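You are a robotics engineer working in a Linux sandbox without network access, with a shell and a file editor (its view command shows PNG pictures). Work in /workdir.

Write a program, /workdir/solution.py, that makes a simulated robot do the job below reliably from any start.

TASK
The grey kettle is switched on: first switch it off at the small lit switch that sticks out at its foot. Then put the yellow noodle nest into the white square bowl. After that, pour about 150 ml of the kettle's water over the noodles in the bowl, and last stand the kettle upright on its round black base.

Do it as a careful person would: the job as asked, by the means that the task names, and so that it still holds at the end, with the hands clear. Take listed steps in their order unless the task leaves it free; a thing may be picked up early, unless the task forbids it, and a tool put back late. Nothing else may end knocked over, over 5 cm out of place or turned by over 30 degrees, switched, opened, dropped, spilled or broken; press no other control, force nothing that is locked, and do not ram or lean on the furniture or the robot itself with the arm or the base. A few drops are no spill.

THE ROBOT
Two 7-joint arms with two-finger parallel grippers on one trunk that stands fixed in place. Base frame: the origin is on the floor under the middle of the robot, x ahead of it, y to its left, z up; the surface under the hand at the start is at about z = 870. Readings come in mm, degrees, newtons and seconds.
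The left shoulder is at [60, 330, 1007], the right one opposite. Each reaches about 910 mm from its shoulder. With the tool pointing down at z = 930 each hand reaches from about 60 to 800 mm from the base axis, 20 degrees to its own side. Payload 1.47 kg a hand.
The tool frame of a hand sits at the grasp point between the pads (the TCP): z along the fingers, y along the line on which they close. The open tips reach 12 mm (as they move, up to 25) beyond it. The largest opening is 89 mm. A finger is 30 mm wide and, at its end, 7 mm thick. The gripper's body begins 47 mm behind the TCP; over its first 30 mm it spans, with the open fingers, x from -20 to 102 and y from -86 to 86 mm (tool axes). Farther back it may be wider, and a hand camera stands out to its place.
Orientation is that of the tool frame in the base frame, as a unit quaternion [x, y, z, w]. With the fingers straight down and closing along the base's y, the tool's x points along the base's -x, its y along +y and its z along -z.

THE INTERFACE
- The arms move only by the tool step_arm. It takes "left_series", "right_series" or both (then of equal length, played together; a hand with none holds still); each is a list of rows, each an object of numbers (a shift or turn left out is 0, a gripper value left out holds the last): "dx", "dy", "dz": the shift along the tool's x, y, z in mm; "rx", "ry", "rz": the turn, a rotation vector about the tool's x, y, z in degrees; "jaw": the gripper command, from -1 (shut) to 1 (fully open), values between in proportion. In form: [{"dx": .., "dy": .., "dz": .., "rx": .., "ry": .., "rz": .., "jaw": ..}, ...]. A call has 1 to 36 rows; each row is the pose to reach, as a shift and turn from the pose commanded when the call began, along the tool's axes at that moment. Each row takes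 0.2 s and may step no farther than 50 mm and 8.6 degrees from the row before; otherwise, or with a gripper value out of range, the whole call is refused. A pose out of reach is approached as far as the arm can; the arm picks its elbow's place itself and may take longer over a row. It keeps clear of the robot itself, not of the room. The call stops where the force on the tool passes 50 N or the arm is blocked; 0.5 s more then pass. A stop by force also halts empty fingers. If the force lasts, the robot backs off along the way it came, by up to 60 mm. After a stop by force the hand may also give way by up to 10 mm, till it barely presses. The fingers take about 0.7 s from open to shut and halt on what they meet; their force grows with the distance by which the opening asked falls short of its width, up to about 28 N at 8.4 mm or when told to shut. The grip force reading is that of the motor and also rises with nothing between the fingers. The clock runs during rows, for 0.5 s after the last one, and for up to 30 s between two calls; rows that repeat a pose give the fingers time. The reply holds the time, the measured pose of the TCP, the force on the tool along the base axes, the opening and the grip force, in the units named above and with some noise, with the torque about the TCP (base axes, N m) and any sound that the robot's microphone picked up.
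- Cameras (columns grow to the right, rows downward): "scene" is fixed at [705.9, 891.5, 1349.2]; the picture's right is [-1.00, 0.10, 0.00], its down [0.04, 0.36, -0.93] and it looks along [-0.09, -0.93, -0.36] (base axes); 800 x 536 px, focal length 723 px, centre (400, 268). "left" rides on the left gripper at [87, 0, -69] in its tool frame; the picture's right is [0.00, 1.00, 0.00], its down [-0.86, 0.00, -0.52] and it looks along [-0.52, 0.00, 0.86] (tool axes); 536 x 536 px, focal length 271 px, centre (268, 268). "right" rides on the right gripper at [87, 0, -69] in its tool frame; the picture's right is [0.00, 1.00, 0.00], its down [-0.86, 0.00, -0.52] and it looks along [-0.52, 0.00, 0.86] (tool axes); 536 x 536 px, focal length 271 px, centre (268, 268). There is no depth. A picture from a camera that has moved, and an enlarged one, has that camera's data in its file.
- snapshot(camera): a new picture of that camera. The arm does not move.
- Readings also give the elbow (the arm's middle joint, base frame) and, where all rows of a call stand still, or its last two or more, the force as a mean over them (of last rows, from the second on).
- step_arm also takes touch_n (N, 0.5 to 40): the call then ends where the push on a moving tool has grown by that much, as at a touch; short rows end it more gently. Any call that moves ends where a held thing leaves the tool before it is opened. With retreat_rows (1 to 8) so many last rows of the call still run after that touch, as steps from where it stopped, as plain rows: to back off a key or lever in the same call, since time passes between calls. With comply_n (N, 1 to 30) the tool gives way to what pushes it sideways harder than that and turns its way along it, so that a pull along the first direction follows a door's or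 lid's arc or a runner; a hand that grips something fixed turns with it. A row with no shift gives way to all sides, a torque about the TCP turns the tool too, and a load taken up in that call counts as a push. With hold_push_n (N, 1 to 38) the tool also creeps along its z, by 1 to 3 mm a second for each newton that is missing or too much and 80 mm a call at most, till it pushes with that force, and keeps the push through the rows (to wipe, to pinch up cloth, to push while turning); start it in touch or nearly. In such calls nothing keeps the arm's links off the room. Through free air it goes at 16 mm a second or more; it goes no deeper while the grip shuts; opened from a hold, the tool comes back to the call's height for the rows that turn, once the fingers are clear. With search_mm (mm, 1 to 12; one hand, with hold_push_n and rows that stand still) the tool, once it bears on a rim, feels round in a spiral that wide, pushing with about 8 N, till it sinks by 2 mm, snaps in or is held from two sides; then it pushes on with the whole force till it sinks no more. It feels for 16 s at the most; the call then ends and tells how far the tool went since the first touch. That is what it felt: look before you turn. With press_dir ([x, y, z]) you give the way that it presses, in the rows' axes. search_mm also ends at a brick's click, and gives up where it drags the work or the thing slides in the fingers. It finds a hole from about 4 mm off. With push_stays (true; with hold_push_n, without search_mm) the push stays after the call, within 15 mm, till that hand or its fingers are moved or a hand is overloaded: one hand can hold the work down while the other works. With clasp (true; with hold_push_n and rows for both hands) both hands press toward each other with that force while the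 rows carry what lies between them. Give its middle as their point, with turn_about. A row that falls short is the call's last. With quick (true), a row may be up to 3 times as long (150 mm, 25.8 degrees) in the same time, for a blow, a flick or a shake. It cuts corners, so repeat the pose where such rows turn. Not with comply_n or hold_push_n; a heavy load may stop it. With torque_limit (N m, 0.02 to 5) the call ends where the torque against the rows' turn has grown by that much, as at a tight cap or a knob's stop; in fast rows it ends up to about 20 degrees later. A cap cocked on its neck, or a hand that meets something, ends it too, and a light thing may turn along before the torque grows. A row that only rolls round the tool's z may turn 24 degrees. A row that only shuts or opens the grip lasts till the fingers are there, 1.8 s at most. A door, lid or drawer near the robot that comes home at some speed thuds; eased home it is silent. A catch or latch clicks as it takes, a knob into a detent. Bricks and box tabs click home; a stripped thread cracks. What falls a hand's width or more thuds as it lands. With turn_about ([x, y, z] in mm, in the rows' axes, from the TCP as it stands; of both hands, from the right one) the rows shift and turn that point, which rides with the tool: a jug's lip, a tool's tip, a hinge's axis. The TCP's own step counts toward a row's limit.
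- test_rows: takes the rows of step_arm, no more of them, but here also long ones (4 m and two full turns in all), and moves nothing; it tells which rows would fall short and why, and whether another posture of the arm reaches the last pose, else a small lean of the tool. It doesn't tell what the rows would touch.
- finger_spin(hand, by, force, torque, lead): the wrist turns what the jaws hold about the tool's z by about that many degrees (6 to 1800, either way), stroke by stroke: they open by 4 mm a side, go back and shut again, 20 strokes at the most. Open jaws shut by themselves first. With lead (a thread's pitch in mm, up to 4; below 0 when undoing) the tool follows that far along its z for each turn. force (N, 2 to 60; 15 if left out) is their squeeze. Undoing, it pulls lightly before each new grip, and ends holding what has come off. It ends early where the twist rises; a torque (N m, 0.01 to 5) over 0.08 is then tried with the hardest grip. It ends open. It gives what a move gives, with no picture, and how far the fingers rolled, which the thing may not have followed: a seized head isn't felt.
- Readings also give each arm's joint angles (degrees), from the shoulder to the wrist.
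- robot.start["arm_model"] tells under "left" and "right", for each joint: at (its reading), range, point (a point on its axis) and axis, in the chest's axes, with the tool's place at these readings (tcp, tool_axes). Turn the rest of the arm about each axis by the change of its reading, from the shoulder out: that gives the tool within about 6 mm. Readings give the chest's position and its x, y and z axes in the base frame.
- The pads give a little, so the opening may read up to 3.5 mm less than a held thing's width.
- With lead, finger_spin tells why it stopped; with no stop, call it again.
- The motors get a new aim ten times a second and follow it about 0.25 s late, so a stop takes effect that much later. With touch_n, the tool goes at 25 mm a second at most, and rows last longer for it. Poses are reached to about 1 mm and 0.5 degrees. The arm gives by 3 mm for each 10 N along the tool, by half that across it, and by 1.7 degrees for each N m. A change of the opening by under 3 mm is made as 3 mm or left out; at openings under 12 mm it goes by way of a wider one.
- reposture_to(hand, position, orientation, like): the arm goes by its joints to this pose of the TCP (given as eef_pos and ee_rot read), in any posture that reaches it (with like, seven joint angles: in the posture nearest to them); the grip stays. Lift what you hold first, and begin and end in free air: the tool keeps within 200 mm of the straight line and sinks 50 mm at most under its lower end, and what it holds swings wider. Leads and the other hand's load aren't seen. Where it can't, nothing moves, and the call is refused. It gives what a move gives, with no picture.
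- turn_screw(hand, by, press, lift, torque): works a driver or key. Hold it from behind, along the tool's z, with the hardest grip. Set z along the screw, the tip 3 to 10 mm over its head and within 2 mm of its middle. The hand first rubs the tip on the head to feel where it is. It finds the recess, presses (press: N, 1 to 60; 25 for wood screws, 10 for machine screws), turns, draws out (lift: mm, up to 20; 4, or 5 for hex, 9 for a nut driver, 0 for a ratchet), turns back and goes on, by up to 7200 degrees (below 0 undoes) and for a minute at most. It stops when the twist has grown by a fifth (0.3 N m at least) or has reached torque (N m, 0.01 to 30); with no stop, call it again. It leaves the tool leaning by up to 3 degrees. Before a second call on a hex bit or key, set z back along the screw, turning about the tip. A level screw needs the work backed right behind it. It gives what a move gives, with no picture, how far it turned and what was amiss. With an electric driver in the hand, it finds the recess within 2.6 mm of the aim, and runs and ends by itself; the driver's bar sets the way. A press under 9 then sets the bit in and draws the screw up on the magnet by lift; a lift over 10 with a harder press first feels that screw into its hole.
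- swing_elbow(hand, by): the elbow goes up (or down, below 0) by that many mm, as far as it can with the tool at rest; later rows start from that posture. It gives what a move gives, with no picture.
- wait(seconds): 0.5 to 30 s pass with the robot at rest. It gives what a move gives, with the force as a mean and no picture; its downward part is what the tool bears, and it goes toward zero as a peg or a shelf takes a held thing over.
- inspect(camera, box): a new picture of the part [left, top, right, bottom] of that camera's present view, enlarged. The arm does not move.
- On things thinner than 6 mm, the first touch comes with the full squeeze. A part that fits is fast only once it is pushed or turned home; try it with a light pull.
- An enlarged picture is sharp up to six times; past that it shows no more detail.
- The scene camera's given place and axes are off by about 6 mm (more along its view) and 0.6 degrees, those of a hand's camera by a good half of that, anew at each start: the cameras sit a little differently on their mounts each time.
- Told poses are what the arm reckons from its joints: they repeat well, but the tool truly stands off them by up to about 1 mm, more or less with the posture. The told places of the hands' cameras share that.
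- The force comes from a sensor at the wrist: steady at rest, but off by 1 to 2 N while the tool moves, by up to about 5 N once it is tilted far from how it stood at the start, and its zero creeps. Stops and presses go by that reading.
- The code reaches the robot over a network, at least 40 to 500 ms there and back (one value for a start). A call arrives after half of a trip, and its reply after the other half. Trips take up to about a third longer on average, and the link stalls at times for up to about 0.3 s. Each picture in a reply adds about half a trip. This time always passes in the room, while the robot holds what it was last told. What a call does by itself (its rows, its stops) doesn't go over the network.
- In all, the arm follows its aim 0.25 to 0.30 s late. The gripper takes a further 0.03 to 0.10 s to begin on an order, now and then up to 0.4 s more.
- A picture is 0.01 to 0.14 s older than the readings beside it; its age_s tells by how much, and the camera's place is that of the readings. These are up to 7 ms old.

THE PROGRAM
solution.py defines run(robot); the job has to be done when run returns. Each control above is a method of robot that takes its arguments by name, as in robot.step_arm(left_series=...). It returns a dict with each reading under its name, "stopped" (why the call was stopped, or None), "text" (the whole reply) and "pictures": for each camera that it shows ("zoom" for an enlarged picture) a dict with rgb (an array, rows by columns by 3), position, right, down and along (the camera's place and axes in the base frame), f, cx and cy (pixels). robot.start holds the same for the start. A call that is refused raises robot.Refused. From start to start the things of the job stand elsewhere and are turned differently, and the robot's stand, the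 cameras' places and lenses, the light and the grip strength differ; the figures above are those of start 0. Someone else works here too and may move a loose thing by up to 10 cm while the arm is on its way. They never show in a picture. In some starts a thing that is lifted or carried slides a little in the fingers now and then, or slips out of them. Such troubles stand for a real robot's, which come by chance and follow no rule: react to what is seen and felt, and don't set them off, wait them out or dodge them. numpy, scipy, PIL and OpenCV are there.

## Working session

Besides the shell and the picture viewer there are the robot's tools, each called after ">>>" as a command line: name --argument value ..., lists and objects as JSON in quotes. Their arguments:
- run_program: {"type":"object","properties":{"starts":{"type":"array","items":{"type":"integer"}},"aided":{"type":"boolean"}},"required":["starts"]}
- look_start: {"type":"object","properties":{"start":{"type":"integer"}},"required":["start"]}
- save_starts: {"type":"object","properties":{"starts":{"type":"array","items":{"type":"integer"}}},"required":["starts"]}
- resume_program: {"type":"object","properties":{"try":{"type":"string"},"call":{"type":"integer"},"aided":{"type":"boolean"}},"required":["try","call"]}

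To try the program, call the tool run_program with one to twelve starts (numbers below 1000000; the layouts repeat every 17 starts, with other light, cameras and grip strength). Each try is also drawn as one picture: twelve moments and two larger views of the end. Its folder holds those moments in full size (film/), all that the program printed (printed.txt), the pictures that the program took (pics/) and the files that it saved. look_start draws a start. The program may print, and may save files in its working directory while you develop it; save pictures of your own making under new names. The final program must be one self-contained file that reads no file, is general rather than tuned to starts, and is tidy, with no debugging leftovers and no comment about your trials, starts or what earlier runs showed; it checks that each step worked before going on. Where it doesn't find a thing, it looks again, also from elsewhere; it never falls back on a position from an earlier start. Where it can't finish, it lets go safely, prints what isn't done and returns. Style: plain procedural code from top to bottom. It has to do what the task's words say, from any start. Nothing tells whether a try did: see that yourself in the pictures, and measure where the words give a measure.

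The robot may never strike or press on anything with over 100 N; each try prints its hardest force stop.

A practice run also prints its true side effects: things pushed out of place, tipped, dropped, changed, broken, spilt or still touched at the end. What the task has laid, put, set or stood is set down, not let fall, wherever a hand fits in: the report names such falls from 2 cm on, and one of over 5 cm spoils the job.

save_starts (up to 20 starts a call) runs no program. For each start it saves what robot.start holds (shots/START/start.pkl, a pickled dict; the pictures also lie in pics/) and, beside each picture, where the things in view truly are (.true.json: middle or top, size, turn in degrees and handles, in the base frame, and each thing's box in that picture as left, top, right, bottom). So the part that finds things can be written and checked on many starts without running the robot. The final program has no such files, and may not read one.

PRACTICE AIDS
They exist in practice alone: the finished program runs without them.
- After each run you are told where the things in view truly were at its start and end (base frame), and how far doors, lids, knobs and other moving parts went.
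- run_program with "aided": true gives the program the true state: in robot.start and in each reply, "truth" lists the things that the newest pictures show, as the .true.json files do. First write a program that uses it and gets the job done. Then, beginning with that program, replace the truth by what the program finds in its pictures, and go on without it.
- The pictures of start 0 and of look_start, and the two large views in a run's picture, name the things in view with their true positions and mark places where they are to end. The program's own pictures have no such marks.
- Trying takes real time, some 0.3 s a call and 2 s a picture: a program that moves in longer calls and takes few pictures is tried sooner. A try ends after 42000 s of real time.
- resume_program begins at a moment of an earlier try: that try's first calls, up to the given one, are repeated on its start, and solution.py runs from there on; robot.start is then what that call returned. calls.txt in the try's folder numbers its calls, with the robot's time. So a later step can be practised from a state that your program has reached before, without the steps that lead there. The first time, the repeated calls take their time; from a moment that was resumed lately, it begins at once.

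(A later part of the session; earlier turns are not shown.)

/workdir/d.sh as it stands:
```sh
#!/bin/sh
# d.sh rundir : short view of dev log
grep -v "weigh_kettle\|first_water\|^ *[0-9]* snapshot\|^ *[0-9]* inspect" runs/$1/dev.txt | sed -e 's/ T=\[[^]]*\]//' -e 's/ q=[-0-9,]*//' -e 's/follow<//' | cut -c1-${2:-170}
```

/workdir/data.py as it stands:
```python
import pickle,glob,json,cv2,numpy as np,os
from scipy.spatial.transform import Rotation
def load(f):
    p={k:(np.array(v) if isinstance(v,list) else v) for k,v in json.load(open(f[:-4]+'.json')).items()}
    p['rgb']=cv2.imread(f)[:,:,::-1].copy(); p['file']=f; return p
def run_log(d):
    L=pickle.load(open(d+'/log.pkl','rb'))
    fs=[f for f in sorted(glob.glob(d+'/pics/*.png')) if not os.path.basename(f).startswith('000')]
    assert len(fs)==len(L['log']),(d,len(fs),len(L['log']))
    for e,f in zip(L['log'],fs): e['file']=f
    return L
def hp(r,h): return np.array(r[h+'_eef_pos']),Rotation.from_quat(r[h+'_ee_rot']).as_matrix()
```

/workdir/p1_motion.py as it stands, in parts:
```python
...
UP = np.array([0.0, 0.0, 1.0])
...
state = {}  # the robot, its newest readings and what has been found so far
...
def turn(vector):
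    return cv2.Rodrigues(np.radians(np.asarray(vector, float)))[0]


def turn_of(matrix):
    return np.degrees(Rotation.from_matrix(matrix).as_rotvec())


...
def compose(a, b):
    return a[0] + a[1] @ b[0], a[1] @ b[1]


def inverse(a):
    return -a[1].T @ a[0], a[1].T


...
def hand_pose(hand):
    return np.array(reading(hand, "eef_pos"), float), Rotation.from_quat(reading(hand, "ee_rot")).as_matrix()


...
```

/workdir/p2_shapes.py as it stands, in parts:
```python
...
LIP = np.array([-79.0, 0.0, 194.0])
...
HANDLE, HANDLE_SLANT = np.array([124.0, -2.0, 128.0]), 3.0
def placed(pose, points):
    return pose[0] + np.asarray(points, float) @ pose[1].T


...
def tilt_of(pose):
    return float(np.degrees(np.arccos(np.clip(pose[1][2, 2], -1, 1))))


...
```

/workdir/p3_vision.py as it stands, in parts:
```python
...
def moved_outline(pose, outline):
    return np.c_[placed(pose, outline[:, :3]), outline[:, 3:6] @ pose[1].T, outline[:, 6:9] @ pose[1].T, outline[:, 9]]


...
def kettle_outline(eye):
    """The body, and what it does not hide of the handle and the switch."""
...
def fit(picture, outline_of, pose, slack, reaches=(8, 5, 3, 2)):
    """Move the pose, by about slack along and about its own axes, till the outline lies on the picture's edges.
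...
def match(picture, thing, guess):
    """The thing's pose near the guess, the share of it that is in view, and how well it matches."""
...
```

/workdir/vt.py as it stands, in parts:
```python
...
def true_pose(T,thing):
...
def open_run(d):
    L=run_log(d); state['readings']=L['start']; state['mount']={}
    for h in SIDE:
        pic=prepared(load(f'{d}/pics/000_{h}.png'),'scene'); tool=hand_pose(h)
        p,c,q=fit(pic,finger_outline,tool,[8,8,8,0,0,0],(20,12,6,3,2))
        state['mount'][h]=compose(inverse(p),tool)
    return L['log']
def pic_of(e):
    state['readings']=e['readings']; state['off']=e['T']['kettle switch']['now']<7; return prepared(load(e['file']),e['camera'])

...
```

```bash
cd /workdir && for s in 19 24; do echo == $s; ./d.sh 022_start$s 200 | grep -n -i "stop\|block\|refus\|nest" | head -50 | cut -c1-230; done; cat runs/022_start19/printed.txt | tail -5
```

```text
== 19
3:      SPOT nest True [343. 246.] err [-0.9 -5.8  0. ] 0.00/0.00 1.00/1.00* 1.00/1.00* 1.00/1.00
46: 36  71.3 [89] swing<park<reach_nest l p=[ 400.1  370.5 1169.7] F=[ 0.5 -0.6  1.5] gap=88.8/0
50:      SPOT nest True [347. 256.] err [3.3 3.7 0. ] 1.00/1.00*
52:      SPOT nest True [347. 255.] err [3.2 3.5 0. ] 1.00/1.00*
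53: 43  79.7 [99] move<reach_nest r p=[ 344.8  249.3 1008.1] F=[-0.2 -0.3 -0.3] gap=82.4/0 right hand out of reach, approached as far as the arm can: row 1 (row 1: the arm would meet the other arm; sho
54:      SPOT nest True [347. 255.] err [3.2 3.3 0. ] 1.00/1.00*
55: 45  81.1 [102] move<grip_nest r p=[ 344.8  249.4 1007. ] F=[-0.1  0.1  0. ] gap=82.4/0 right hand out of reach, approached as far as the arm can: row 2 (row 2: the arm would meet the other arm; sho
56: 46  83.1 [104] feel<grip_nest r p=[345.  249.9 996.5] F=[-0.2  0.1 -0.1] gap=82.4/0 right hand out of reach, approached as far as the arm can: row 3 (row 3: the arm would meet the other arm; sho
57: 47  84.8 [106] set_gap<nest_into_bowl r p=[345.  249.9 996.6] F=[-0.2 -0.1 -0.1] gap=88.4/0
59: 49  87.7 [107] set_gap<nest_into_bowl r p=[ 345.   249.8 1006.3] F=[-0.1 -0.  -0.3] gap=82.4/0
60:      SPOT nest True [347. 256.] err [3.3 4.  0. ] 1.00/1.00*
62:      SPOT nest True [347. 256.] err [3.3 4.  0. ] 1.00/1.00*
64:      SPOT nest True [347. 256.] err [3.2 4.  0. ] 1.00/0.99*
65: 55  93.2 [117] move<reach_nest r p=[ 345.   249.8 1006.3] F=[ 0.1  0.  -0.2] gap=82.4/0 right hand out of reach, approached as far as the arm can: row 1 (row 1: the arm would meet the other arm; sho
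66:      SPOT nest True [347. 256.] err [3.2 4.1 0. ] 1.00/0.99*
67: 57  94.4 [118] move<grip_nest r p=[ 345.   249.8 1006.3] F=[-0.1 -0.1 -0.4] gap=82.4/0 right hand out of reach, approached as far as the arm can: row 1 (row 1: the arm would meet the other arm; sho
68: 58  95.3 [119] feel<grip_nest r p=[ 345.   249.8 1006.3] F=[ 0.  -0.1 -0.2] gap=82.4/0 right hand out of reach, approached as far as the arm can: row 1 (row 1: the arm would meet the other arm; sho
69: 59  97.0 [120] set_gap<nest_into_bowl r p=[ 345.   249.8 1006.3] F=[-0.1 -0.1 -0.3] gap=88.4/0
71: 61  99.8 [122] set_gap<nest_into_bowl r p=[ 345.5  249.5 1013.7] F=[-0.2  0.  -0.3] gap=82.4/0
72:      SPOT nest True [347. 256.] err [3.2 4.  0. ] 1.00/1.00*
74:      SPOT nest True [347. 256.] err [3.3 3.9 0. ] 1.00/1.00*
76:      SPOT nest True [347. 256.] err [3.2 3.9 0. ] 1.00/1.00*
77: 67 105.5 [131] move<reach_nest r p=[ 345.5  249.5 1013.7] F=[-0.2  0.1 -0.2] gap=82.4/0 right hand out of reach, approached as far as the arm can: row 1 (row 1: the arm would meet the other arm; sho
78:      SPOT nest True [347. 256.] err [3.3 3.9 0. ] 1.00/0.99*
79: 69 106.9 [133] move<grip_nest r p=[ 345.5  249.5 1013.7] F=[-0.1  0.1 -0.2] gap=82.4/0 right hand out of reach, approached as far as the arm can: row 2 (row 2: the arm would meet the other arm; sho
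80: 70 107.8 [134] feel<grip_nest r p=[ 345.4  249.5 1013.7] F=[-0.2  0.2 -0.2] gap=82.4/0 right hand out of reach, approached as far as the arm can: row 1 (row 1: the arm would meet the other arm; sho
81: 71 109.5 [135] set_gap<nest_into_bowl r p=[ 345.5  249.5 1013.7] F=[-0.1  0.  -0.2] gap=88.4/0
83: 73 112.4 [137] set_gap<nest_into_bowl r p=[ 345.2  249.8 1033.2] F=[-0.2 -0.1 -0.2] gap=82.4/0
84:      SPOT nest True [347. 255.] err [3.5 3.4 0. ] 1.00/1.00*
86:REFUSED reposture_to it found no way there; nothing moved
88:REFUSED reposture_to it found no way there; nothing moved
93:      SPOT nest True [342. 257.] err [-1.9  4.7  0. ] 1.00/1.00*
95:      SPOT nest True [341. 257.] err [-3.2  4.9  0. ] 1.00/1.00*
96: 84 129.9 [157] move<reach_nest r p=[ 343.9  249.  1023.4] F=[-0.3 -0.2 -0.3] gap=82.4/0 right hand out of reach, approached as far as the arm can: row 1 (row 1: the arm would meet the other arm; sho
97:      SPOT nest True [341. 257.] err [-3.3  4.8  0. ] 1.00/1.00*
98: 86 131.3 [160] move<grip_nest r p=[ 343.9  248.9 1022.3] F=[-0.3 -0.1 -0.5] gap=82.4/0 right hand out of reach, approached as far as the arm can: row 2 (row 2: the arm would meet the other arm; sho
99: 87 132.3 [160] feel<grip_nest r p=[ 343.9  248.9 1022.3] F=[ 0.  -0.3 -0.5] gap=82.4/0 right hand out of reach, approached as far as the arm can: row 1 (row 1: the arm would meet the other arm; sho
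100: 88 134.0 [162] set_gap<nest_into_bowl r p=[ 344.   248.9 1022.3] F=[-0.2 -0.  -0.2] gap=88.4/0
102: 90 137.1 [164] set_gap<nest_into_bowl r p=[ 344.   249.  1034.5] F=[-0.1 -0.1 -0.3] gap=82.4/0
103:      SPOT nest True [342. 257.] err [-2.4  4.6  0. ] 1.00/1.00*
107:      SPOT nest True [348. 254.] err [4.4 1.8 0. ] 1.00/1.00*
109:      SPOT nest True [349. 254.] err [4.5 1.6 0. ] 1.00/1.00*
110: 98 149.2 [178] move<reach_nest r p=[340.9 251.3 999.9] F=[ 0.   0.  -0.2] gap=82.4/0 right hand out of reach, approached as far as the arm can: row 2 (row 2: the arm would meet the other arm; sho
111:      SPOT nest True [349. 254.] err [4.8 1.6 0. ] 1.00/1.00*
112:100 150.4 [180] move<grip_nest r p=[ 340.8  251.4 1000.2] F=[ 0.1  0.1 -0.4] gap=82.4/0 right hand out of reach, approached as far as the arm can: row 1 (row 1: the arm would meet the other arm; sho
113:101 151.3 [180] feel<grip_nest r p=[ 340.8  251.4 1000.2] F=[ 0.  -0.1 -0.2] gap=82.4/0 right hand out of reach, approached as far as the arm can: row 1 (row 1: the arm would meet the other arm; sho
114:102 153.0 [181] set_gap<nest_into_bowl r p=[ 340.8  251.4 1000.1] F=[-0.1  0.1 -0.3] gap=88.4/0
116:104 155.9 [184] set_gap<nest_into_bowl r p=[ 340.9  251.3 1008.7] F=[-0.2 -0.  -0.5] gap=82.4/0
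117:      SPOT nest True [349. 254.] err [4.5 1.5 0. ] 1.00/1.00*
121:      SPOT nest True [339. 255.] err [-4.9  3.   0. ] 1.00/1.00*
== 24
3:      SPOT nest True [384. 226.] err [-1.4  8.4  0. ] 0.00/0.00 1.00/1.00* 1.00/1.00* 1.00/1.00*
21: 13  32.0 [47] swing<park<reach_nest l p=[ 400.3  370.4 1169.3] F=[0.8 0.1 1. ] gap=88.8/0
25:      SPOT nest True [388. 220.] err [3.2 2.5 0. ] 1.00/0.99*
27:      SPOT nest True [389. 220.] err [3.6 2.2 0. ] 1.00/0.99*
28: 20  41.5 [58] move<reach_nest r p=[388.5 218.9 940.1] F=[0. 0. 0.] gap=81.6/0
29:      ~ noodle nest [416. 259. 884.   0.   0.] 111.0
30:      SPOT nest True [419. 261.] err [2.7 2.2 0. ] 0.00/0.24 1.00/0.99* 1.00/0.96 1.00/0.99*
31: 22  44.2 [61] move<reach_nest r p=[ 344.9  145.8 1110.1] F=[-0.3  0.1 -0.6] gap=81.6/0
34:      SPOT nest True [419. 261.] err [3.5 2.3 0. ] 1.00/1.00*
36:      SPOT nest True [417. 263.] err [1.4 3.7 0. ] 1.00/1.00*
37: 28  56.9 [81] move<reach_nest r p=[417.6 262.  939.7] F=[-0.2 -0.3 -0.4] gap=81.6/0
38:      SPOT nest True [417. 264.] err [1.2 4.6 0. ] 1.00/1.00*
39: 30  58.3 [82] move<grip_nest r p=[416.5 263.9 928.2] F=[-0.6 -0.7 -0.2] gap=81.6/0
40: 31  60.4 [84] feel<grip_nest r p=[417.6 263.9 898.2] F=[-0.2 -0.4 -0.1] gap=81.6/0
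42:      ~ noodle nest [418. 259. 884.   0.   0.] 111.0
44:      ~ noodle nest [ 418.  259. 1018.    0.    0.] 115.0
45: 34  66.8 [91] move<travel r p=[ 390.4  215.6 1064.5] F=[ 1.5 -1.3  0.2] gap=60.8/6 stops so far: 1 stopped in row 4 (right hand): the arm was blocked (hand on the other arm); the commanded pose is no
46:      ~ noodle nest [ 389.  209. 1050.    0.    9.] 111.0
47: 35  68.6 [93] move<hover r p=[ 419.1  273.2 1009.2] F=[-0.2 -0.1 -0.7] gap=60.8/7 stops so far: 1
48:      ~ noodle nest [420. 269. 993.   0.   2.] 116.0
49: 36  74.2 [100] feel<bring_nest r p=[417.2 263.2 899.9] F=[-0.5 -0.7  0.4] gap=60.8/6 stops so far: 1 stopped in row 23 (right hand): the force on the tool changed by as much as was asked; the command
50:      ~ noodle nest [417. 258. 884.   0.   0.] 115.0
51: 37  76.1 [102] set_gap<nest_into_bowl r p=[417.2 263.3 899.9] F=[-0.3 -0.4 -0.1] gap=66.4/0 stops so far: 1
52: 38  78.6 [104] move<rise_clear r p=[ 417.1  263.9 1033.4] F=[-0.1 -0.8 -0.2] gap=66.4/0 stops so far: 1
53: 39  80.3 [105] set_gap<nest_into_bowl r p=[ 417.   263.9 1033.7] F=[-0.1 -0.6 -0.2] gap=81.2/0 stops so far: 1
54:      SPOT nest True [418. 262.] err [1.  4.2 0. ] 1.00/1.00*
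55: 41  85.1 [112] move<hover r p=[ 418.   262.1 1010.3] F=[-0.3 -0.3  0. ] gap=81.2/0 stops so far: 1
56:      SPOT nest True [420. 261.] err [3.3 3.3 0. ] 1.00/1.00*
57: 43  89.8 [119] move<hover r p=[ 420.4  261.3 1010. ] F=[ 0.2 -0.5 -0.6] gap=81.2/0 stops so far: 1
58:      SPOT nest True [418. 263.] err [1.4 4.6 0. ] 1.00/1.00*
59: 45  91.4 [121] move<reach_nest r p=[418.6 262.2 940.1] F=[ 0.1 -0.3  0.1] gap=81.6/0 stops so far: 1
60:      SPOT nest True [418. 263.] err [1.1 5.4 0. ] 1.00/1.00*
61: 47  92.8 [124] move<grip_nest r p=[418.1 263.4 927.4] F=[-0.3 -0.6 -0.2] gap=81.2/0 stops so far: 1
62: 48  94.7 [126] feel<grip_nest r p=[418.  263.9 898.7] F=[-0.1 -0.3 -0.1] gap=81.6/0 stops so far: 1
63: 49  97.3 [128] set_gap<<genexpr> r p=[417.6 263.9 898.7] F=[-0.1 -0.6  0.2] gap=60.8/6 stops so far: 1
64: 50  99.8 [131] move<rise_clear r p=[ 418.   263.6 1033.5] F=[-0.4 -0.4 -0.8] gap=60.8/6 stops so far: 1
65:      ~ noodle nest [ 418.  259. 1013.    0.    0.] 115.0
66: 51 101.5 [134] move<travel r p=[ 391.7  220.6 1085.8] F=[19.  31.7 -0.2] gap=60.8/6 stops so far: 1
67:      ~ noodle nest [ 391.  214. 1066.    0.    6.] 113.0
68: 52 102.7 [135] swing<travel<hover r p=[ 398.   206.9 1088.5] F=[-1.5  1.  -1.4] gap=60.8/6 stops so far: 2, the hardest at 62 N stopped (left hand): the force on the tool passed its limit at 62 N (th
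69:      ~ noodle nest [ 398.  199. 1069.    0.    8.] 111.0
70: 53 104.7 [138] move<hover r p=[ 419.3  266.9 1009.6] F=[ 0.5 -2.7  0.2] gap=60.8/6 stops so far: 2, the hardest at 62 N
71:      ~ noodle nest [420. 262. 989.   0.   1.] 116.0
72: 54 106.2 [140] feel<bring_nest r p=[418.7 266.2 994.2] F=[ 0.8 -2.  -0.4] gap=60.8/6 right hand out of reach, approached as far as the arm can: row 4 (row 4: the arm would meet the other arm; sho sto
73:      ~ noodle nest [419. 261. 974.   0.   1.] 116.0
74: 55 108.0 [142] set_gap<nest_into_bowl r p=[418.8 266.5 993.8] F=[-0.  -1.9  0.1] gap=66.4/0 stops so far: 2, the hardest at 62 N
75:      ~ noodle nest [414. 277. 884.   0.   0.] 116.0
76: 56 109.2 [143] move<rise_clear r p=[ 419.3  266.  1033.5] F=[ 1.6 -2.7 -2.1] gap=66.4/0 stops so far: 2, the hardest at 62 N
77: 57 111.0 [145] set_gap<nest_into_bowl r p=[ 419.   265.6 1033.5] F=[ 2.6 -2.8 -1.9] gap=82.5/0 stops so far: 2, the hardest at 62 N
78:      SPOT nest True [416. 279.] err [2.  2.5 0. ] 1.00/1.00*
Stopped: the nest could not be brought into the bowl. Not done: put the nest into the bowl, lift the kettle, pour the water, stand the kettle on its base.
cpu 20.1
```

```bash
cd /workdir && ./d.sh 022_start17 220 | grep -A22 "face_handle" | cut -c1-260 | head -70; grep "take_kettle" runs/022_start17/dev.txt | tail -8 | cut -c1-330
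```

```text
 49 105.2 [131] swing<travel<face_handle r p=[ 732.5 -184.7 1109.5] F=[ 0.7 -0.3 -0.2] gap=42.4/0
 50 106.8 [133] move<travel r p=[ 755.1 -178.8 1064.1] F=[ 0.7 -0.5 -0.3] gap=46.4/0
      SPOT kettle True [907. -56.] err [-2.7 -3.1  0.3] 0.86/0.72*
 52 109.3 [135] move<take_kettle r p=[ 835.4 -179.7 1014.1] F=[ 0.  -0.7 -0.4] gap=46.4/0
      SPOT kettle True [907. -55.] err [-2.5 -2.5 -0.1] 0.61/0.59* 0.00/0.00 0.00/0.00 0.63/0.40
 54 112.1 [139] move<take_kettle r p=[ 860.2 -179.4 1014. ] F=[ 0.1 -0.2 -0.7] gap=46.4/0
 55 115.0 [141] feel<take_kettle r p=[ 904.7 -178.8 1014.2] F=[ 0.2 -0.4 -0.5] gap=46.4/0
 56 117.2 [144] set_gap<take_kettle r p=[ 904.4 -176.9 1013.9] F=[ 0.2  1.5 -0.3] gap=22.8/28
      ~ kettle switch [ 814. -110.  908.    0.    0.] 
      ~ kettle [910. -86. 984.   0.   0.] -90.0
      ~ kettle lid [ 910.  -58. 1085.   -0.    0.] 
 57 119.7 [149] move<move_kettle r p=[ 905.2 -179.9 1021.9] F=[  1.4  -0.5 -12.9] gap=23.2/28 slip=[-0.4  3.1 -1.1][0.8 0.1 0.3]
 58 122.0 [152] settle<move_kettle r p=[ 903.7 -177.2 1016.2] F=[  0.3   0.  -11.8] gap=23.2/28 slip=[ 0.7  4.1 -2.1][ 0.8 -0.4 -0.1] stops so far: 1 stopped in row 4 (right hand): the arm was blocked; the commanded pose
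 59 124.0 [155] weigh<take_kettle<run r p=[ 903.8 -177.1 1016.4] F=[  0.2  -0.2 -11.8] gap=23.2/28 slip=[ 0.6  4.4 -1.8][ 0.9 -0.3 -0.2] stops so far: 1
      GRIP change [-2.3  3.  -2.1] [ 0.7  0.2 -0.5] err [-2.9 -1.4 -0.2] [-0.3  0.5 -0.3]
      SPOT bowl True [599. -63.] err [-0.8  0.4 -0.5] 0.85/1.00*
 62 135.1 [172] move<move_kettle r p=[ 619.9 -277.4 1118.6] F=[  0.4  -0.4 -13.4] gap=25.3/28 slip=[ 8.3 -4.1 -5.8][-0.6 -3.1  2.1] stops so far: 1
 63 136.5 [174] settle<move_kettle r p=[ 619.9 -279.9 1115.5] F=[  0.1  -0.7 -13.5] gap=25.3/28 slip=[ 9.1 -4.1 -5.7][-0.8 -3.3  1.9] stops so far: 1
      GRIP change [ 6.1 -4.6 -5.8] [-1.1 -4.1  0.8] err [-2.5 -0.8 -0.3] [-0.4 -0.8 -0.9]
      SPOT bowl True [599. -62.] err [-0.8  0.7 -0.7] 0.85/1.00*
 66 145.1 [189] move<move_kettle r p=[ 616.6 -248.  1144.6] F=[  0.3   0.2 -13.5] gap=23.2/28 slip=[-6.3  1.2  7.3][0.7 4.3 1.2] stops so far: 1
 67 146.7 [192] settle<move_kettle r p=[ 617.7 -249.6 1142.9] F=[  0.6  -0.7 -13.5] gap=23.2/28 slip=[-5.5  1.8  7.2][0.5 4.  0.6] stops so far: 1
      GRIP change [-1.   0.3  7. ] [-0.5  0.6  0.1] err [ 5.1 -1.1 -0.6] [-1.1 -3.7 -0.7]
 52 109.3 [135] follow<move<take_kettle r p=[ 835.4 -179.7 1014.1] F=[ 0.  -0.7 -0.4] T=[ 9 -8  6] gap=46.4/0 q=15,37,-5,80,-29,17,35
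 54 112.1 [139] follow<move<take_kettle r p=[ 860.2 -179.4 1014. ] F=[ 0.1 -0.2 -0.7] T=[ 3 -7  1] gap=46.4/0 q=14,42,-4,71,-27,20,32
 55 115.0 [141] follow<feel<take_kettle r p=[ 904.7 -178.8 1014.2] F=[ 0.2 -0.4 -0.5] T=[ 7 -4  3] gap=46.4/0 q=12,56,0,47,-23,29,25
 56 117.2 [144] follow<set_gap<take_kettle r p=[ 904.4 -176.9 1013.9] F=[ 0.2  1.5 -0.3] T=[-8 15  8] gap=22.8/28 q=12,56,0,47,-23,30,25
 59 124.0 [155] weigh<take_kettle<run r p=[ 903.8 -177.1 1016.4] F=[  0.2  -0.2 -11.8] T=[-119    3    0] gap=23.2/28 q=12,57,1,44,-21,33,23 slip=[ 0.6  4.4 -1.8][ 0.9 -0.3 -0.2] stops so far: 1
```

View /workdir/start0/pics/000_scene.png

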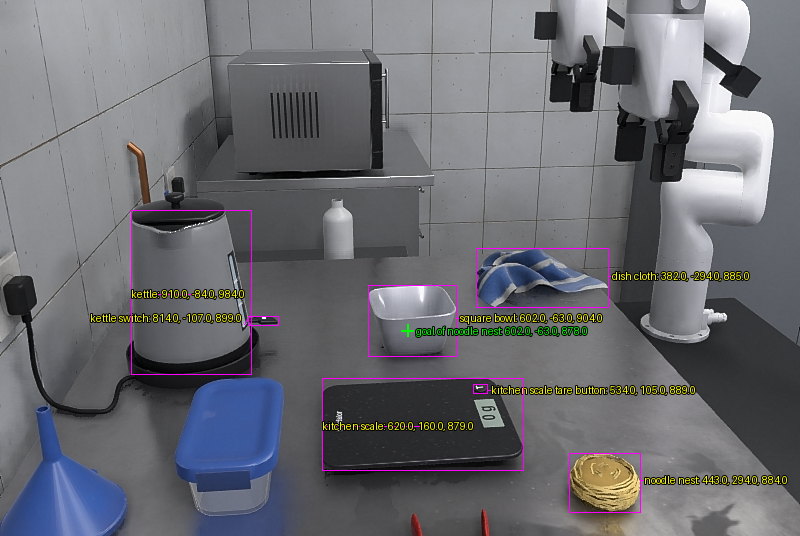

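```bash
cd /workdir && ls runs/022_start24 runs/022_start24/film; cat w1.py w3.py w4.py
```

```text
runs/022_start24:
calls.txt
dev.txt
film
film.png
log.pkl
pics
printed.txt
solution.py

runs/022_start24/film:
00_0s.png
01_20s.png
02_44s.png
03_62s.png
04_80s.png
05_109s.png
06_133s.png
07_169s.png
08_206s.png
09_243s.png
10_305s.png
11_342s.png
exec(open('vt.py').read())
d='runs/'+sys.argv[1]
L=open_run(d)
W=[e for e in L if 'water_in_bowl' in e['who']]
ims=[];lab=[]
for e in W:
    im=cv2.imread(e['file']); T=e['T']
    ims.append(im); lab.append(f"{T['kettle']['tilt']:.0f} n{T['noodle nest']['centre'][2]:.0f}/{T['noodle nest']['tilt']:.0f}")
print(len(W), ims[0].shape)
sheet(ims[-16:],4,400,'m',lab[-16:])
exec(open('vt.py').read())
ims=[];lab=[]
for s in sys.argv[2:]:
    d=f'runs/{sys.argv[1]}_start{s}'
    L=run_log(d)['log']
    a=[e for e in L if e['camera']=='left' and 'watch_for' in e['who'] and 'bring_over_bowl' in e['who']][-1]
    b=[e for e in L if e['camera']=='left' and 'return_kettle' in e['who'][1:2]+e['who'][:3]][-1]
    A,B=[cv2.GaussianBlur(cv2.imread(e['file']).astype(np.float32),(0,0),.8) for e in (a,b)]
    D=np.log(B+10)-np.log(A+10); D-=np.median(D,axis=(0,1))
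    pic=load(b['file']); c=project({k:np.array(pic[k],float) for k in("position","right","down","along","f","cx","cy")},true_pose(b['T'],'bowl')[0])
    im=np.clip(128+D*500,0,255).astype(np.uint8)
    ims.append(cv2.getRectSubPix(im,(260,260),tuple(map(float,c)))[::-1,::-1]); lab.append(s)
sheet(ims,4,400,'m',lab)
exec(open('vt.py').read())
ims=[];lab=[]
for s in sys.argv[2:]:
    d=f'runs/{sys.argv[1]}_start{s}'
    L=run_log(d)['log']
    W=[e for e in L if 'water_in_bowl' in e['who']]
    W=[e for e in W if tilt_of(true_pose(e['T'],'kettle'))>72.5][:10]
    W+=W[-1:]*(10-len(W))
    for e in W:
        im=cv2.imread(e['file'])[::-1,::-1]; T=e['T']
        im=np.clip((im/np.percentile(im,97))**1.0*255,0,255).astype(np.uint8)
        ims.append(im); lab.append(f"{s} {tilt_of(true_pose(T,'kettle')):.1f} n{T['noodle nest']['centre'][2]:.0f}/{T['noodle nest']['tilt']:.0f}")
sheet(ims,5,380,'m',lab)
```

```bash
cd /workdir && python3 w4.py 022 17 23
```

```text
(no output)
```

View /workdir/pics/m.png

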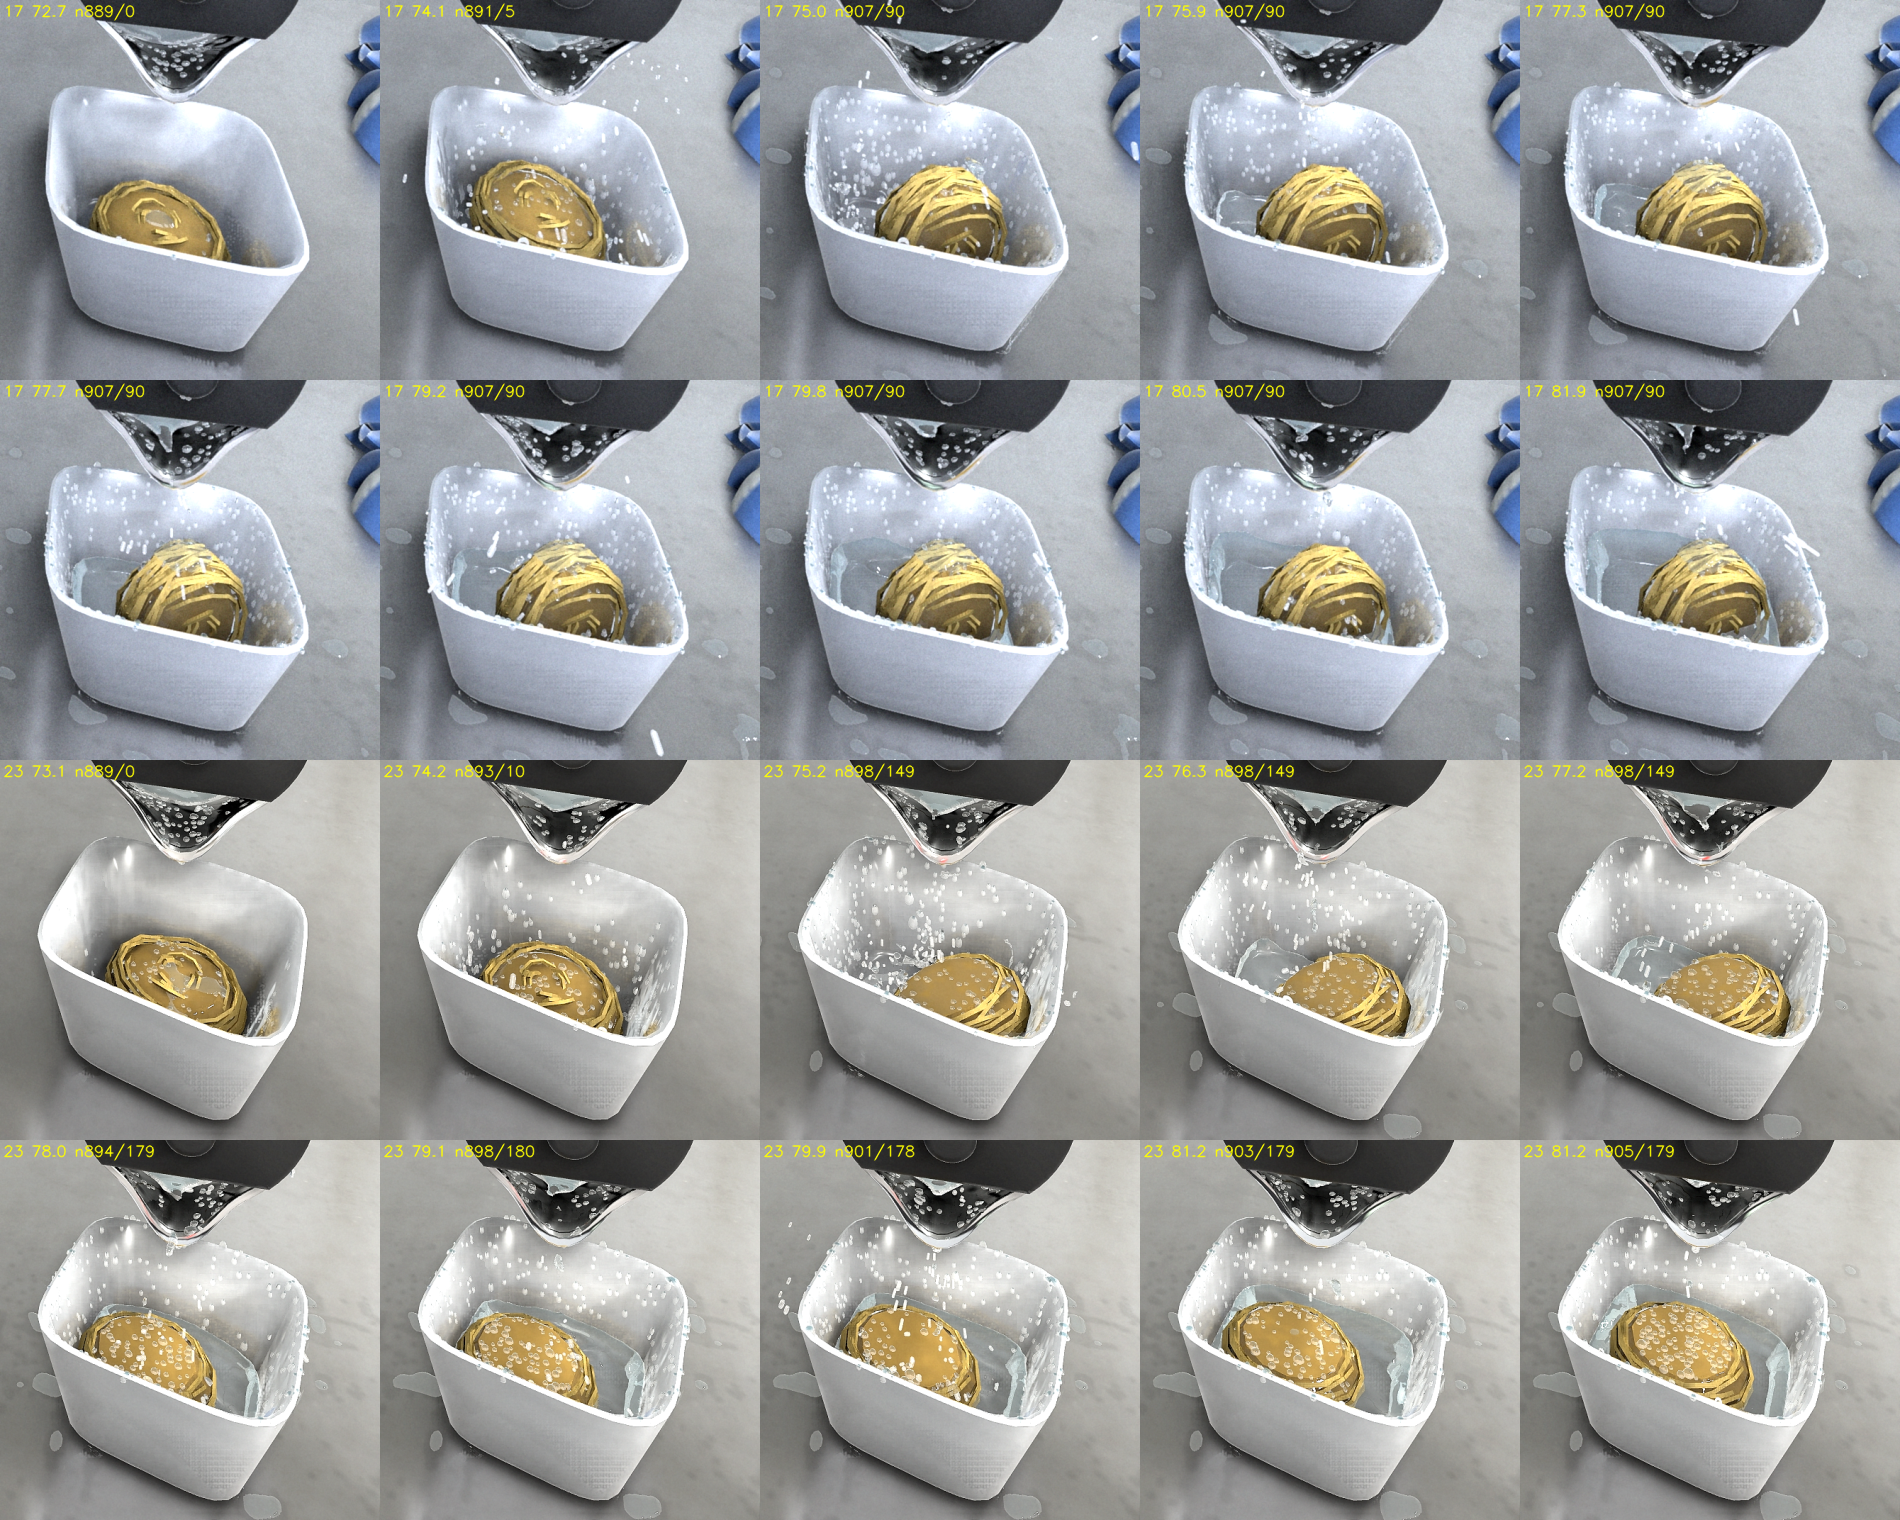

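```bash
cd /workdir && cat > w11.py <<'EOF'
exec(open('vt.py').read())
def about_handle(eye): return moved_outline((-HANDLE, np.eye(3)), kettle_outline(eye + HANDLE))
H=(HANDLE,np.eye(3))
def run(L,slack,first_slack):
    C=[e for e in L if 'check_grip' in e['who']]
    grip=compose(C[0]['held'],H); slip=np.zeros(6); out=[]
    for n,e in enumerate(C):
        pic=pic_of(e); hand=hand_pose('right'); gap=e['readings']['right_finger_gap']
        slip[0]=0; slip[4]=0.5-1.5*(gap-22.8)
        guess=compose(hand,compose(grip,(slip[:3],turn(slip[3:]))))
        tries=[(np.zeros(3),turn(s)) for s in ([0,0,0],[-6,0,0],[0,0,6],[0,0,-6])]+[(-UP*12,np.eye(3))]
        found=[fit(pic,about_handle,compose(guess,t),slack if n else first_slack,(24,14,8,4,3)) for t in tries]
        k=int(np.argmax([f[2]+0.04*(i==0) for i,f in enumerate(found)]))
        pose,_,q=found[k]
        if q<0.4: pose=guess
        d=compose(inverse(compose(hand,grip)),pose); slip=np.r_[d[0],turn_of(d[1])]
        K=compose(pose,inverse(H)); t=true_pose(e['T'],'kettle')
        out.append(np.r_[tilt_of(t),q,placed(K,LIP)-placed(t,LIP),K[0]-t[0],turn_of(t[1].T@K[1]),k])
    return np.array(out)
if __name__=='__main__':
  logs={s:(open_run(f'runs/022_start{s}'),dict(state['mount'])) for s in (17,18,21,22,23,24,27,31,32,33,46)}
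  for slack in ([3,4,8,4,2,4],[2,3,6,4,0,3],[1,2,4,3,0,2],[2,2,3,3,0.5,2],[0,0,4,3,0,2]):
    R=[]
    for s,(L,m) in logs.items():
        state['mount']=m
        if not any('check_grip' in e['who'] for e in L): continue
        R.append(run(L,slack,slack))
    R=np.vstack(R); T=R[R[:,0]>40]; U=R[R[:,0]<40]
    print(slack,'tilted lip rms',np.sqrt((T[:,2:5]**2).mean(0)),'max',np.abs(T[:,2:5]).max(0),'rot',np.abs(T[:,8:11]).max(0),'q',T[:,1].min().round(2),'| upright foot rms',np.sqrt((U[:,5:8]**2).mean(0)),'max',np.abs(U[:,5:8]).max(0),'rot',np.abs(U[:,8:11]).max(0),'q',U[:,1].min().round(2),flush=True)
EOF
time python3 w11.py
```

```text
[3, 4, 8, 4, 2, 4] tilted lip rms [4.1 5.8 2.9] max [ 9.  15.8  5.3] rot [2.6 2.1 1.2] q 0.44 | upright foot rms [2.5 2.6 2.2] max [6.3 5.9 5.5] rot [1.4 0.8 2.4] q 0.54
[2, 3, 6, 4, 0, 3] tilted lip rms [3.9 3.5 2.5] max [7.7 6.7 5. ] rot [2.4 0.8 1.1] q 0.45 | upright foot rms [2.4 2.6 2.3] max [5.1 5.4 6. ] rot [1.3 0.8 1.9] q 0.48
[1, 2, 4, 3, 0, 2] tilted lip rms [5.  3.3 2.5] max [10.6  7.6  6. ] rot [2.4 0.8 4.5] q 0.42 | upright foot rms [2.3 2.3 2.4] max [4.9 4.8 6.9] rot [1.6 0.8 3.2] q 0.47
[2, 2, 3, 3, 0.5, 2] tilted lip rms [4.2 3.1 2.2] max [8.  8.5 5.8] rot [2.4 0.8 1.1] q 0.49 | upright foot rms [2.4 2.5 2.2] max [5.  5.7 6. ] rot [1.2 0.6 2.2] q 0.53
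[0, 0, 4, 3, 0, 2] tilted lip rms [6.9 4.9 4.2] max [12.3 12.4  9.8] rot [2.2 0.8 3.1] q 0.29 | upright foot rms [2.3 2.3 2.4] max [4.8 4.9 7.1] rot [1.5 0.8 2.5] q 0.44
real	0m37.591s
user	0m36.168s
sys	0m1.282s
```

```bash
cd /workdir && cat > w12.py <<'EOF'
import re,glob,numpy as np,sys
rows={}
for f in sorted(glob.glob(f'runs/{sys.argv[1]}_start*/dev.txt')):
    last={}; who=''
    for l in open(f):
        if ' snapshot ' in l or ' inspect ' in l: who=l.strip()
        m=re.match(r'\s+SPOT (\w+) (\w+) \[(.*?)\] err \[(.*?)\] (.*)',l)
        if not m: continue
        th=m[1]; p=np.array(m[3].split(),float); e=np.array(m[4].split(),float)
        c=[tuple(map(float,x.strip('*').split('/'))) for x in m[5].split() if x.endswith('*')]
        jump=np.linalg.norm(p-last[th]) if th in last else -1; last[th]=p
        c=max(c,key=lambda x:(x[1]-.3)*np.sqrt(x[0])) if c else (0,0)
        rows.setdefault(th,[]).append((jump,np.hypot(*e[:2]),*c,m[2]=='True',f[-10:-8],who[:60]))
for th,R in rows.items():
    print('==',th,len(R))
    A=np.array([r[:5] for r in R],float)
    for name,sel in (('scene',A[:,0]<0),('stay',(A[:,0]>=0)&(A[:,0]<12)&(A[:,1]<15)&(A[:,4]>0)),('jump',(A[:,0]>=12)&(A[:,1]<15))):
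        if sel.any(): print(name,sel.sum(),'err',np.percentile(A[sel,1],[50,100]).round(1),'seen',np.percentile(A[sel,2],[0,10,50]).round(2),'q',np.percentile(A[sel,3],[0,10,50]).round(2))
    for r in R:
        if r[0]>=0 and (r[1]>=15 or not r[4]) and r[5]!='31': print('   ',np.round(r[:4],2),r[4:])
EOF
python3 w12.py 022
```

```text
== kettle 107
scene 12 err [13.5 61. ] seen [1. 1. 1.] q [0.5  0.53 0.68]
stay 86 err [2.4 7.4] seen [0.46 0.51 0.76] q [0.54 0.59 0.67]
jump 8 err [3.2 7.1] seen [1. 1. 1.] q [0.58 0.59 0.68]
    [88.59 87.93  0.9   0.74] (True, '33', "64 snapshot right ['view', 'stands_still']")
== bowl 193
scene 12 err [13.3 29.6] seen [1. 1. 1.] q [0.55 0.68 0.8 ]
stay 88 err [2.1 9.5] seen [0.42 0.56 0.84] q [0.64 0.77 0.89]
jump 18 err [1.8 4.3] seen [0.42 0.6  0.9 ] q [0.63 0.75 0.82]
    [149.   146.35   0.39   0.84] (True, '17', "4 snapshot right ['view', 'switch_off']")
    [  0.   146.35   0.     0.  ] (False, '17', "6 snapshot right ['view', 'flip_switch']")
    [  1.41 146.16   0.36   0.83] (True, '17', "13 snapshot right ['view', 'switch_off']")
    [0.   1.7  0.25 0.9 ] (False, '18', "4 snapshot right ['view', 'switch_off']")
    [0.  1.7 0.  0. ] (False, '18', "6 snapshot right ['view', 'flip_switch']")
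    [0.   1.7  0.24 0.95] (False, '18', "13 snapshot right ['view', 'switch_off']")
    [0.   1.49 0.   0.  ] (False, '19', "16 snapshot right ['view', 'switch_off']")
    [0.   1.49 0.   0.  ] (False, '19', "18 snapshot right ['view', 'flip_switch']")
    [0.   1.49 0.   0.  ] (False, '19', "24 snapshot right ['view', 'switch_off']")
    [0.   3.32 0.14 1.  ] (False, '21', "4 snapshot right ['view', 'switch_off']")
    [0.   3.32 0.   0.  ] (False, '21', "6 snapshot right ['view', 'flip_switch']")
    [0.   3.32 0.12 1.  ] (False, '21', "13 snapshot right ['view', 'switch_off']")
    [0.   0.82 0.28 0.95] (False, '22', "21 snapshot right ['view', 'switch_off']")
    [0.   0.82 0.   0.  ] (False, '22', "23 snapshot right ['view', 'flip_switch']")
    [0.   0.82 0.28 1.  ] (False, '22', "30 snapshot right ['view', 'switch_off']")
    [0.   3.11 0.31 0.96] (False, '23', "4 snapshot right ['view', 'switch_off']")
    [0.   3.11 0.   0.  ] (False, '23', "6 snapshot right ['view', 'flip_switch']")
    [0.   3.11 0.31 0.92] (False, '23', "13 snapshot right ['view', 'switch_off']")
    [0.  2.4 0.  0. ] (False, '24', "4 snapshot right ['view', 'switch_off']")
    [0.  2.4 0.  0. ] (False, '24', "6 snapshot right ['view', 'flip_switch']")
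    [0.  2.4 0.  0. ] (False, '24', "12 snapshot right ['view', 'switch_off']")
    [161.3  161.21   0.41   0.82] (True, '27', "16 snapshot right ['view', 'switch_off']")
    [  0.   161.21   0.     0.  ] (False, '27', "18 snapshot right ['view', 'flip_switch']")
    [  0.   161.03   0.4    0.81] (True, '27', "24 snapshot right ['view', 'switch_off']")
    [0.0000e+00 1.6103e+02 9.0000e-01 1.4000e-01] (False, '27', "28 snapshot right ['view', 'stands_still']")
    [ 0.   26.83  0.    0.  ] (False, '32', "2 snapshot right ['view', 'overlook']")
    [ 6.08 22.08  1.    0.81] (True, '32', "4 snapshot scene ['view', 'overlook']")
    [0.   4.27 0.   0.  ] (False, '32', "9 snapshot right ['view', 'switch_off']")
    [0.   4.27 0.   0.  ] (False, '32', "11 snapshot right ['view', 'flip_switch']")
    [0.   4.27 0.   0.  ] (False, '32', "17 snapshot right ['view', 'switch_off']")
    [0.   9.77 0.   0.  ] (False, '33', "2 snapshot right ['view', 'overlook']")
    [143.01 142.84   0.44   0.74] (True, '33', "9 snapshot right ['view', 'switch_off']")
    [  0.   142.84   0.     0.  ] (False, '33', "11 snapshot right ['view', 'flip_switch']")
    [  1.   143.22   0.41   0.76] (True, '33', "17 snapshot right ['view', 'switch_off']")
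    [0.   2.13 0.   0.  ] (False, '46', "16 snapshot right ['view', 'switch_off']")
    [0.   2.13 0.   0.  ] (False, '46', "18 snapshot right ['view', 'flip_switch']")
    [0.   2.13 0.   0.  ] (False, '46', "24 snapshot right ['view', 'switch_off']")
== nest 110
scene 12 err [10.9 28.6] seen [1. 1. 1.] q [0.97 1.   1.  ]
stay 75 err [4.8 9.6] seen [1. 1. 1.] q [0.96 0.99 1.  ]
jump 23 err [ 2.7 12.1] seen [1. 1. 1.] q [0.91 1.   1.  ]
== base 46
scene 11 err [3.2 6.1] seen [1. 1. 1.] q [0.44 0.67 0.93]
stay 33 err [2.8 6. ] seen [0.49 0.5  0.51] q [0.73 0.78 0.86]
jump 1 err [5.9 5.9] seen [0.61 0.61 0.61] q [0.73 0.73 0.73]
    [21.63 16.28  0.43  0.81] (True, '27', "192 snapshot left ['view', 'watched_still']")
```

```bash
cd /workdir && ./d.sh 022_start33 200 | grep -B6 -A14 "SPOT kettle True.*err \[.*8[0-9]\." | cut -c1-220; echo; ./d.sh 022_start27 200 | tail -42 | cut -c1-220
```

```text
173 276.4 [8616] pour<run r p=[ 655.8 -170.1 1140.8] F=[ -0.1   0.5 -11.8] gap=22.8/28 slip=[ 6.4  4.1 -5. ][ 0.3 -4.3  0.2]
      ~ noodle nest [645. -66. 901.   0. 178.] 120.0
174 278.1 [8815] weigh<pour<run r p=[ 655.8 -170.2 1140.9] F=[ -0.1   0.4 -11.7] gap=22.8/28 slip=[ 6.7  4.3 -5.4][ 0.4 -4.4  0.2]
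      ~ noodle nest [646. -63. 904.   0. 179.] 119.0
DEV 77.0 77.4 1190 136
176 281.1 [9066] pour<run<run r p=[ 655.8 -170.1 1140.9] F=[ -0.1   0.4 -11.4] gap=22.8/27 slip=[ 6.7  4.3 -5.3][ 0.4 -4.4  0.2]
      ~ noodle nest [644. -71. 906.   0. 179.] 118.0
      ~ noodle nest [645. -73. 905.   0. 178.] 118.0
178 284.0 [9245] move<move_kettle r p=[ 661.  -231.1 1140.9] F=[ -0.1   0.5 -11.5] gap=22.8/28 slip=[ 6.3  5.9 -5.1][ 0.9 -4.1  0.1]
      ~ noodle nest [647. -74. 906.   0. 178.] 119.0
179 285.2 [9285] settle<move_kettle r p=[ 661.6 -229.8 1141.3] F=[ -0.2   0.5 -11.5] gap=22.8/28 slip=[ 7.3  4.7 -5.9][ 0.5 -4.6  0.1]
      ~ noodle nest [649. -71. 906.   0. 178.] 119.0
      GRIP change [ 16.4  -7.9 -13.2] [-2.3 -6.9  0.9] err [  8.9 -12.9  -8.5] [-2.9 -2.6  0.8]
181 294.2 [9323] move<move_kettle r p=[ 663.9 -266.7 1119.8] F=[ -0.3   0.1 -11.3] gap=23.1/28 slip=[-5.3 11.7  6.2][ 2.7  1.6 -0.6]
      ~ noodle nest [648. -69. 906.   0. 180.] 119.0
182 295.3 [9326] settle<move_kettle r p=[ 665.4 -266.4 1119.6] F=[  0.    0.5 -11.3] gap=23.1/28 slip=[-5.1 11.1  6.2][ 2.7  1.5 -0.4]
      SPOT base True [855.   1.] err [-5.1  2.7  0. ] 1.00/0.44* 1.00/0.44* 1.00/0.29 1.00/0.24
185 302.0 [9344] move<move_kettle r p=[ 841.4 -127.5 1095. ] F=[ -0.2   0.6 -11.4] gap=23.1/28 slip=[-5.2  5.8  6.2][1.7 1.5 1. ]
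186 303.2 [9346] settle<move_kettle r p=[ 841.8 -125.1 1094. ] F=[ -0.2   0.7 -11.4] gap=23.1/28 slip=[-4.1  5.8  5.4][1.6 1.2 1. ]
      GRIP change [-5.1  2.6  1.2] [ 1.5  1.4 -0.3] err [-0.9 -3.8 -4.5] [-0.2  0.  -1.2]
      SPOT base True [855.   1.] err [-5.2  2.8  0. ] 0.60/0.72* 0.60/0.77* 0.62/0.22 0.53/0.58
189 306.7 [9355] move<move_kettle r p=[ 859.8 -122.6 1051.4] F=[ -0.6   0.4 -11.1] gap=23.1/28 slip=[-0.   3.9  4.9][0.2 0.3 1.1]
190 307.8 [9357] settle<move_kettle r p=[ 859.9 -121.7 1050.2] F=[  0.    0.3 -11.4] gap=23.1/28 slip=[-0.3  4.2  5. ][0.4 0.3 1.3]
      GRIP change [-1.2 -0.  -0. ] [-0.3  0.3 -0.6] err [-1.8 -4.5 -4. ] [-0.7  0.2 -1.7]
      SPOT base True [867. -17.] err [  7.2 -14.6   0. ] 0.51/0.76 0.51/0.76 0.43/0.81* 0.56/0.23
193 310.2 [9365] move<move_kettle r p=[ 843.  -128.1 1095.4] F=[  0.    0.3 -11.5] gap=23.1/28 slip=[1.2 4.8 4.7][ 0.6 -0.1  1.5]
194 311.3 [9367] settle<move_kettle r p=[ 843.6 -128.8 1095.5] F=[ -0.1   0.5 -11.4] gap=23.1/28 slip=[1.6 4.8 4.8][ 0.6 -0.2  1.4]
      SPOT base True [855.   1.] err [-5.3  2.7  0. ] 0.54/0.59 0.61/0.73* 0.54/0.59 0.62/0.36
196 312.8 [9371] settle<move_kettle r p=[ 842.8 -129.1 1095.8] F=[ -0.5   0.7 -11.2] gap=23.1/28 slip=[1.3 5.8 4.7][ 0.9 -0.2  1.4]
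197 316.1 [9377] move<move_kettle r p=[ 860.7 -122.4 1037. ] F=[ -0.1   0.5 -11.2] gap=23.1/28 slip=[1.2 6.2 4.6][ 1.  -0.1  1.1]
198 317.2 [9379] settle<move_kettle r p=[ 860.3 -121.9 1036.8] F=[  0.1   0.6 -11.1] gap=23.1/28 slip=[1.4 5.8 4.7][ 0.9 -0.1  1.2]
      GRIP change [-0.7  0.8  0.4] [ 0.2  0.1 -0.3] err [-2.1 -4.6 -4.3] [-0.7  0.2 -1.7]
      SPOT base True [855.   1.] err [-5.1  2.8  0. ] 0.51/0.84*
201 321.3 [9392] feel<set_kettle_down r p=[ 860.8 -121.7 1017.1] F=[ 1.3  0.6 -5.3] gap=23.1/28 slip=[1.4 3.5 4.6][-0.2 -0.6  1.8]
202 324.2 [9402] set_gap<leave_handle r p=[ 859.9 -122.1 1013.6] F=[-0.4 -0.3 -0.5] gap=45.5/0
      ~ kettle [860. -30. 984.   0.   0.] -88.0
      ~ kettle lid [ 860.   -2. 1085.   -0.    0.] 
203 327.7 [9406] move<leave_handle r p=[ 711.  -116.2 1060.3] F=[ 0.1  0.4 -0.7] gap=45.5/0
      SPOT kettle True [853.   6.] err [-6.2  4.  -2.4] 1.00/0.64*
205 331.4 [9413] swing<park<run l p=[ 399.6  369.9 1170.4] F=[ 0.3 -0.1 -0.5] gap=88.9/0
206 332.8 [9414] move<park r p=[ 687.5 -124.1 1109.9] F=[ 0.   0.7 -0.3] gap=45.5/0
207 335.1 [9417] swing<park<run r p=[ 400.2 -369.8 1169.4] F=[ 0.1  0.4 -0.6] gap=45.5/0
```

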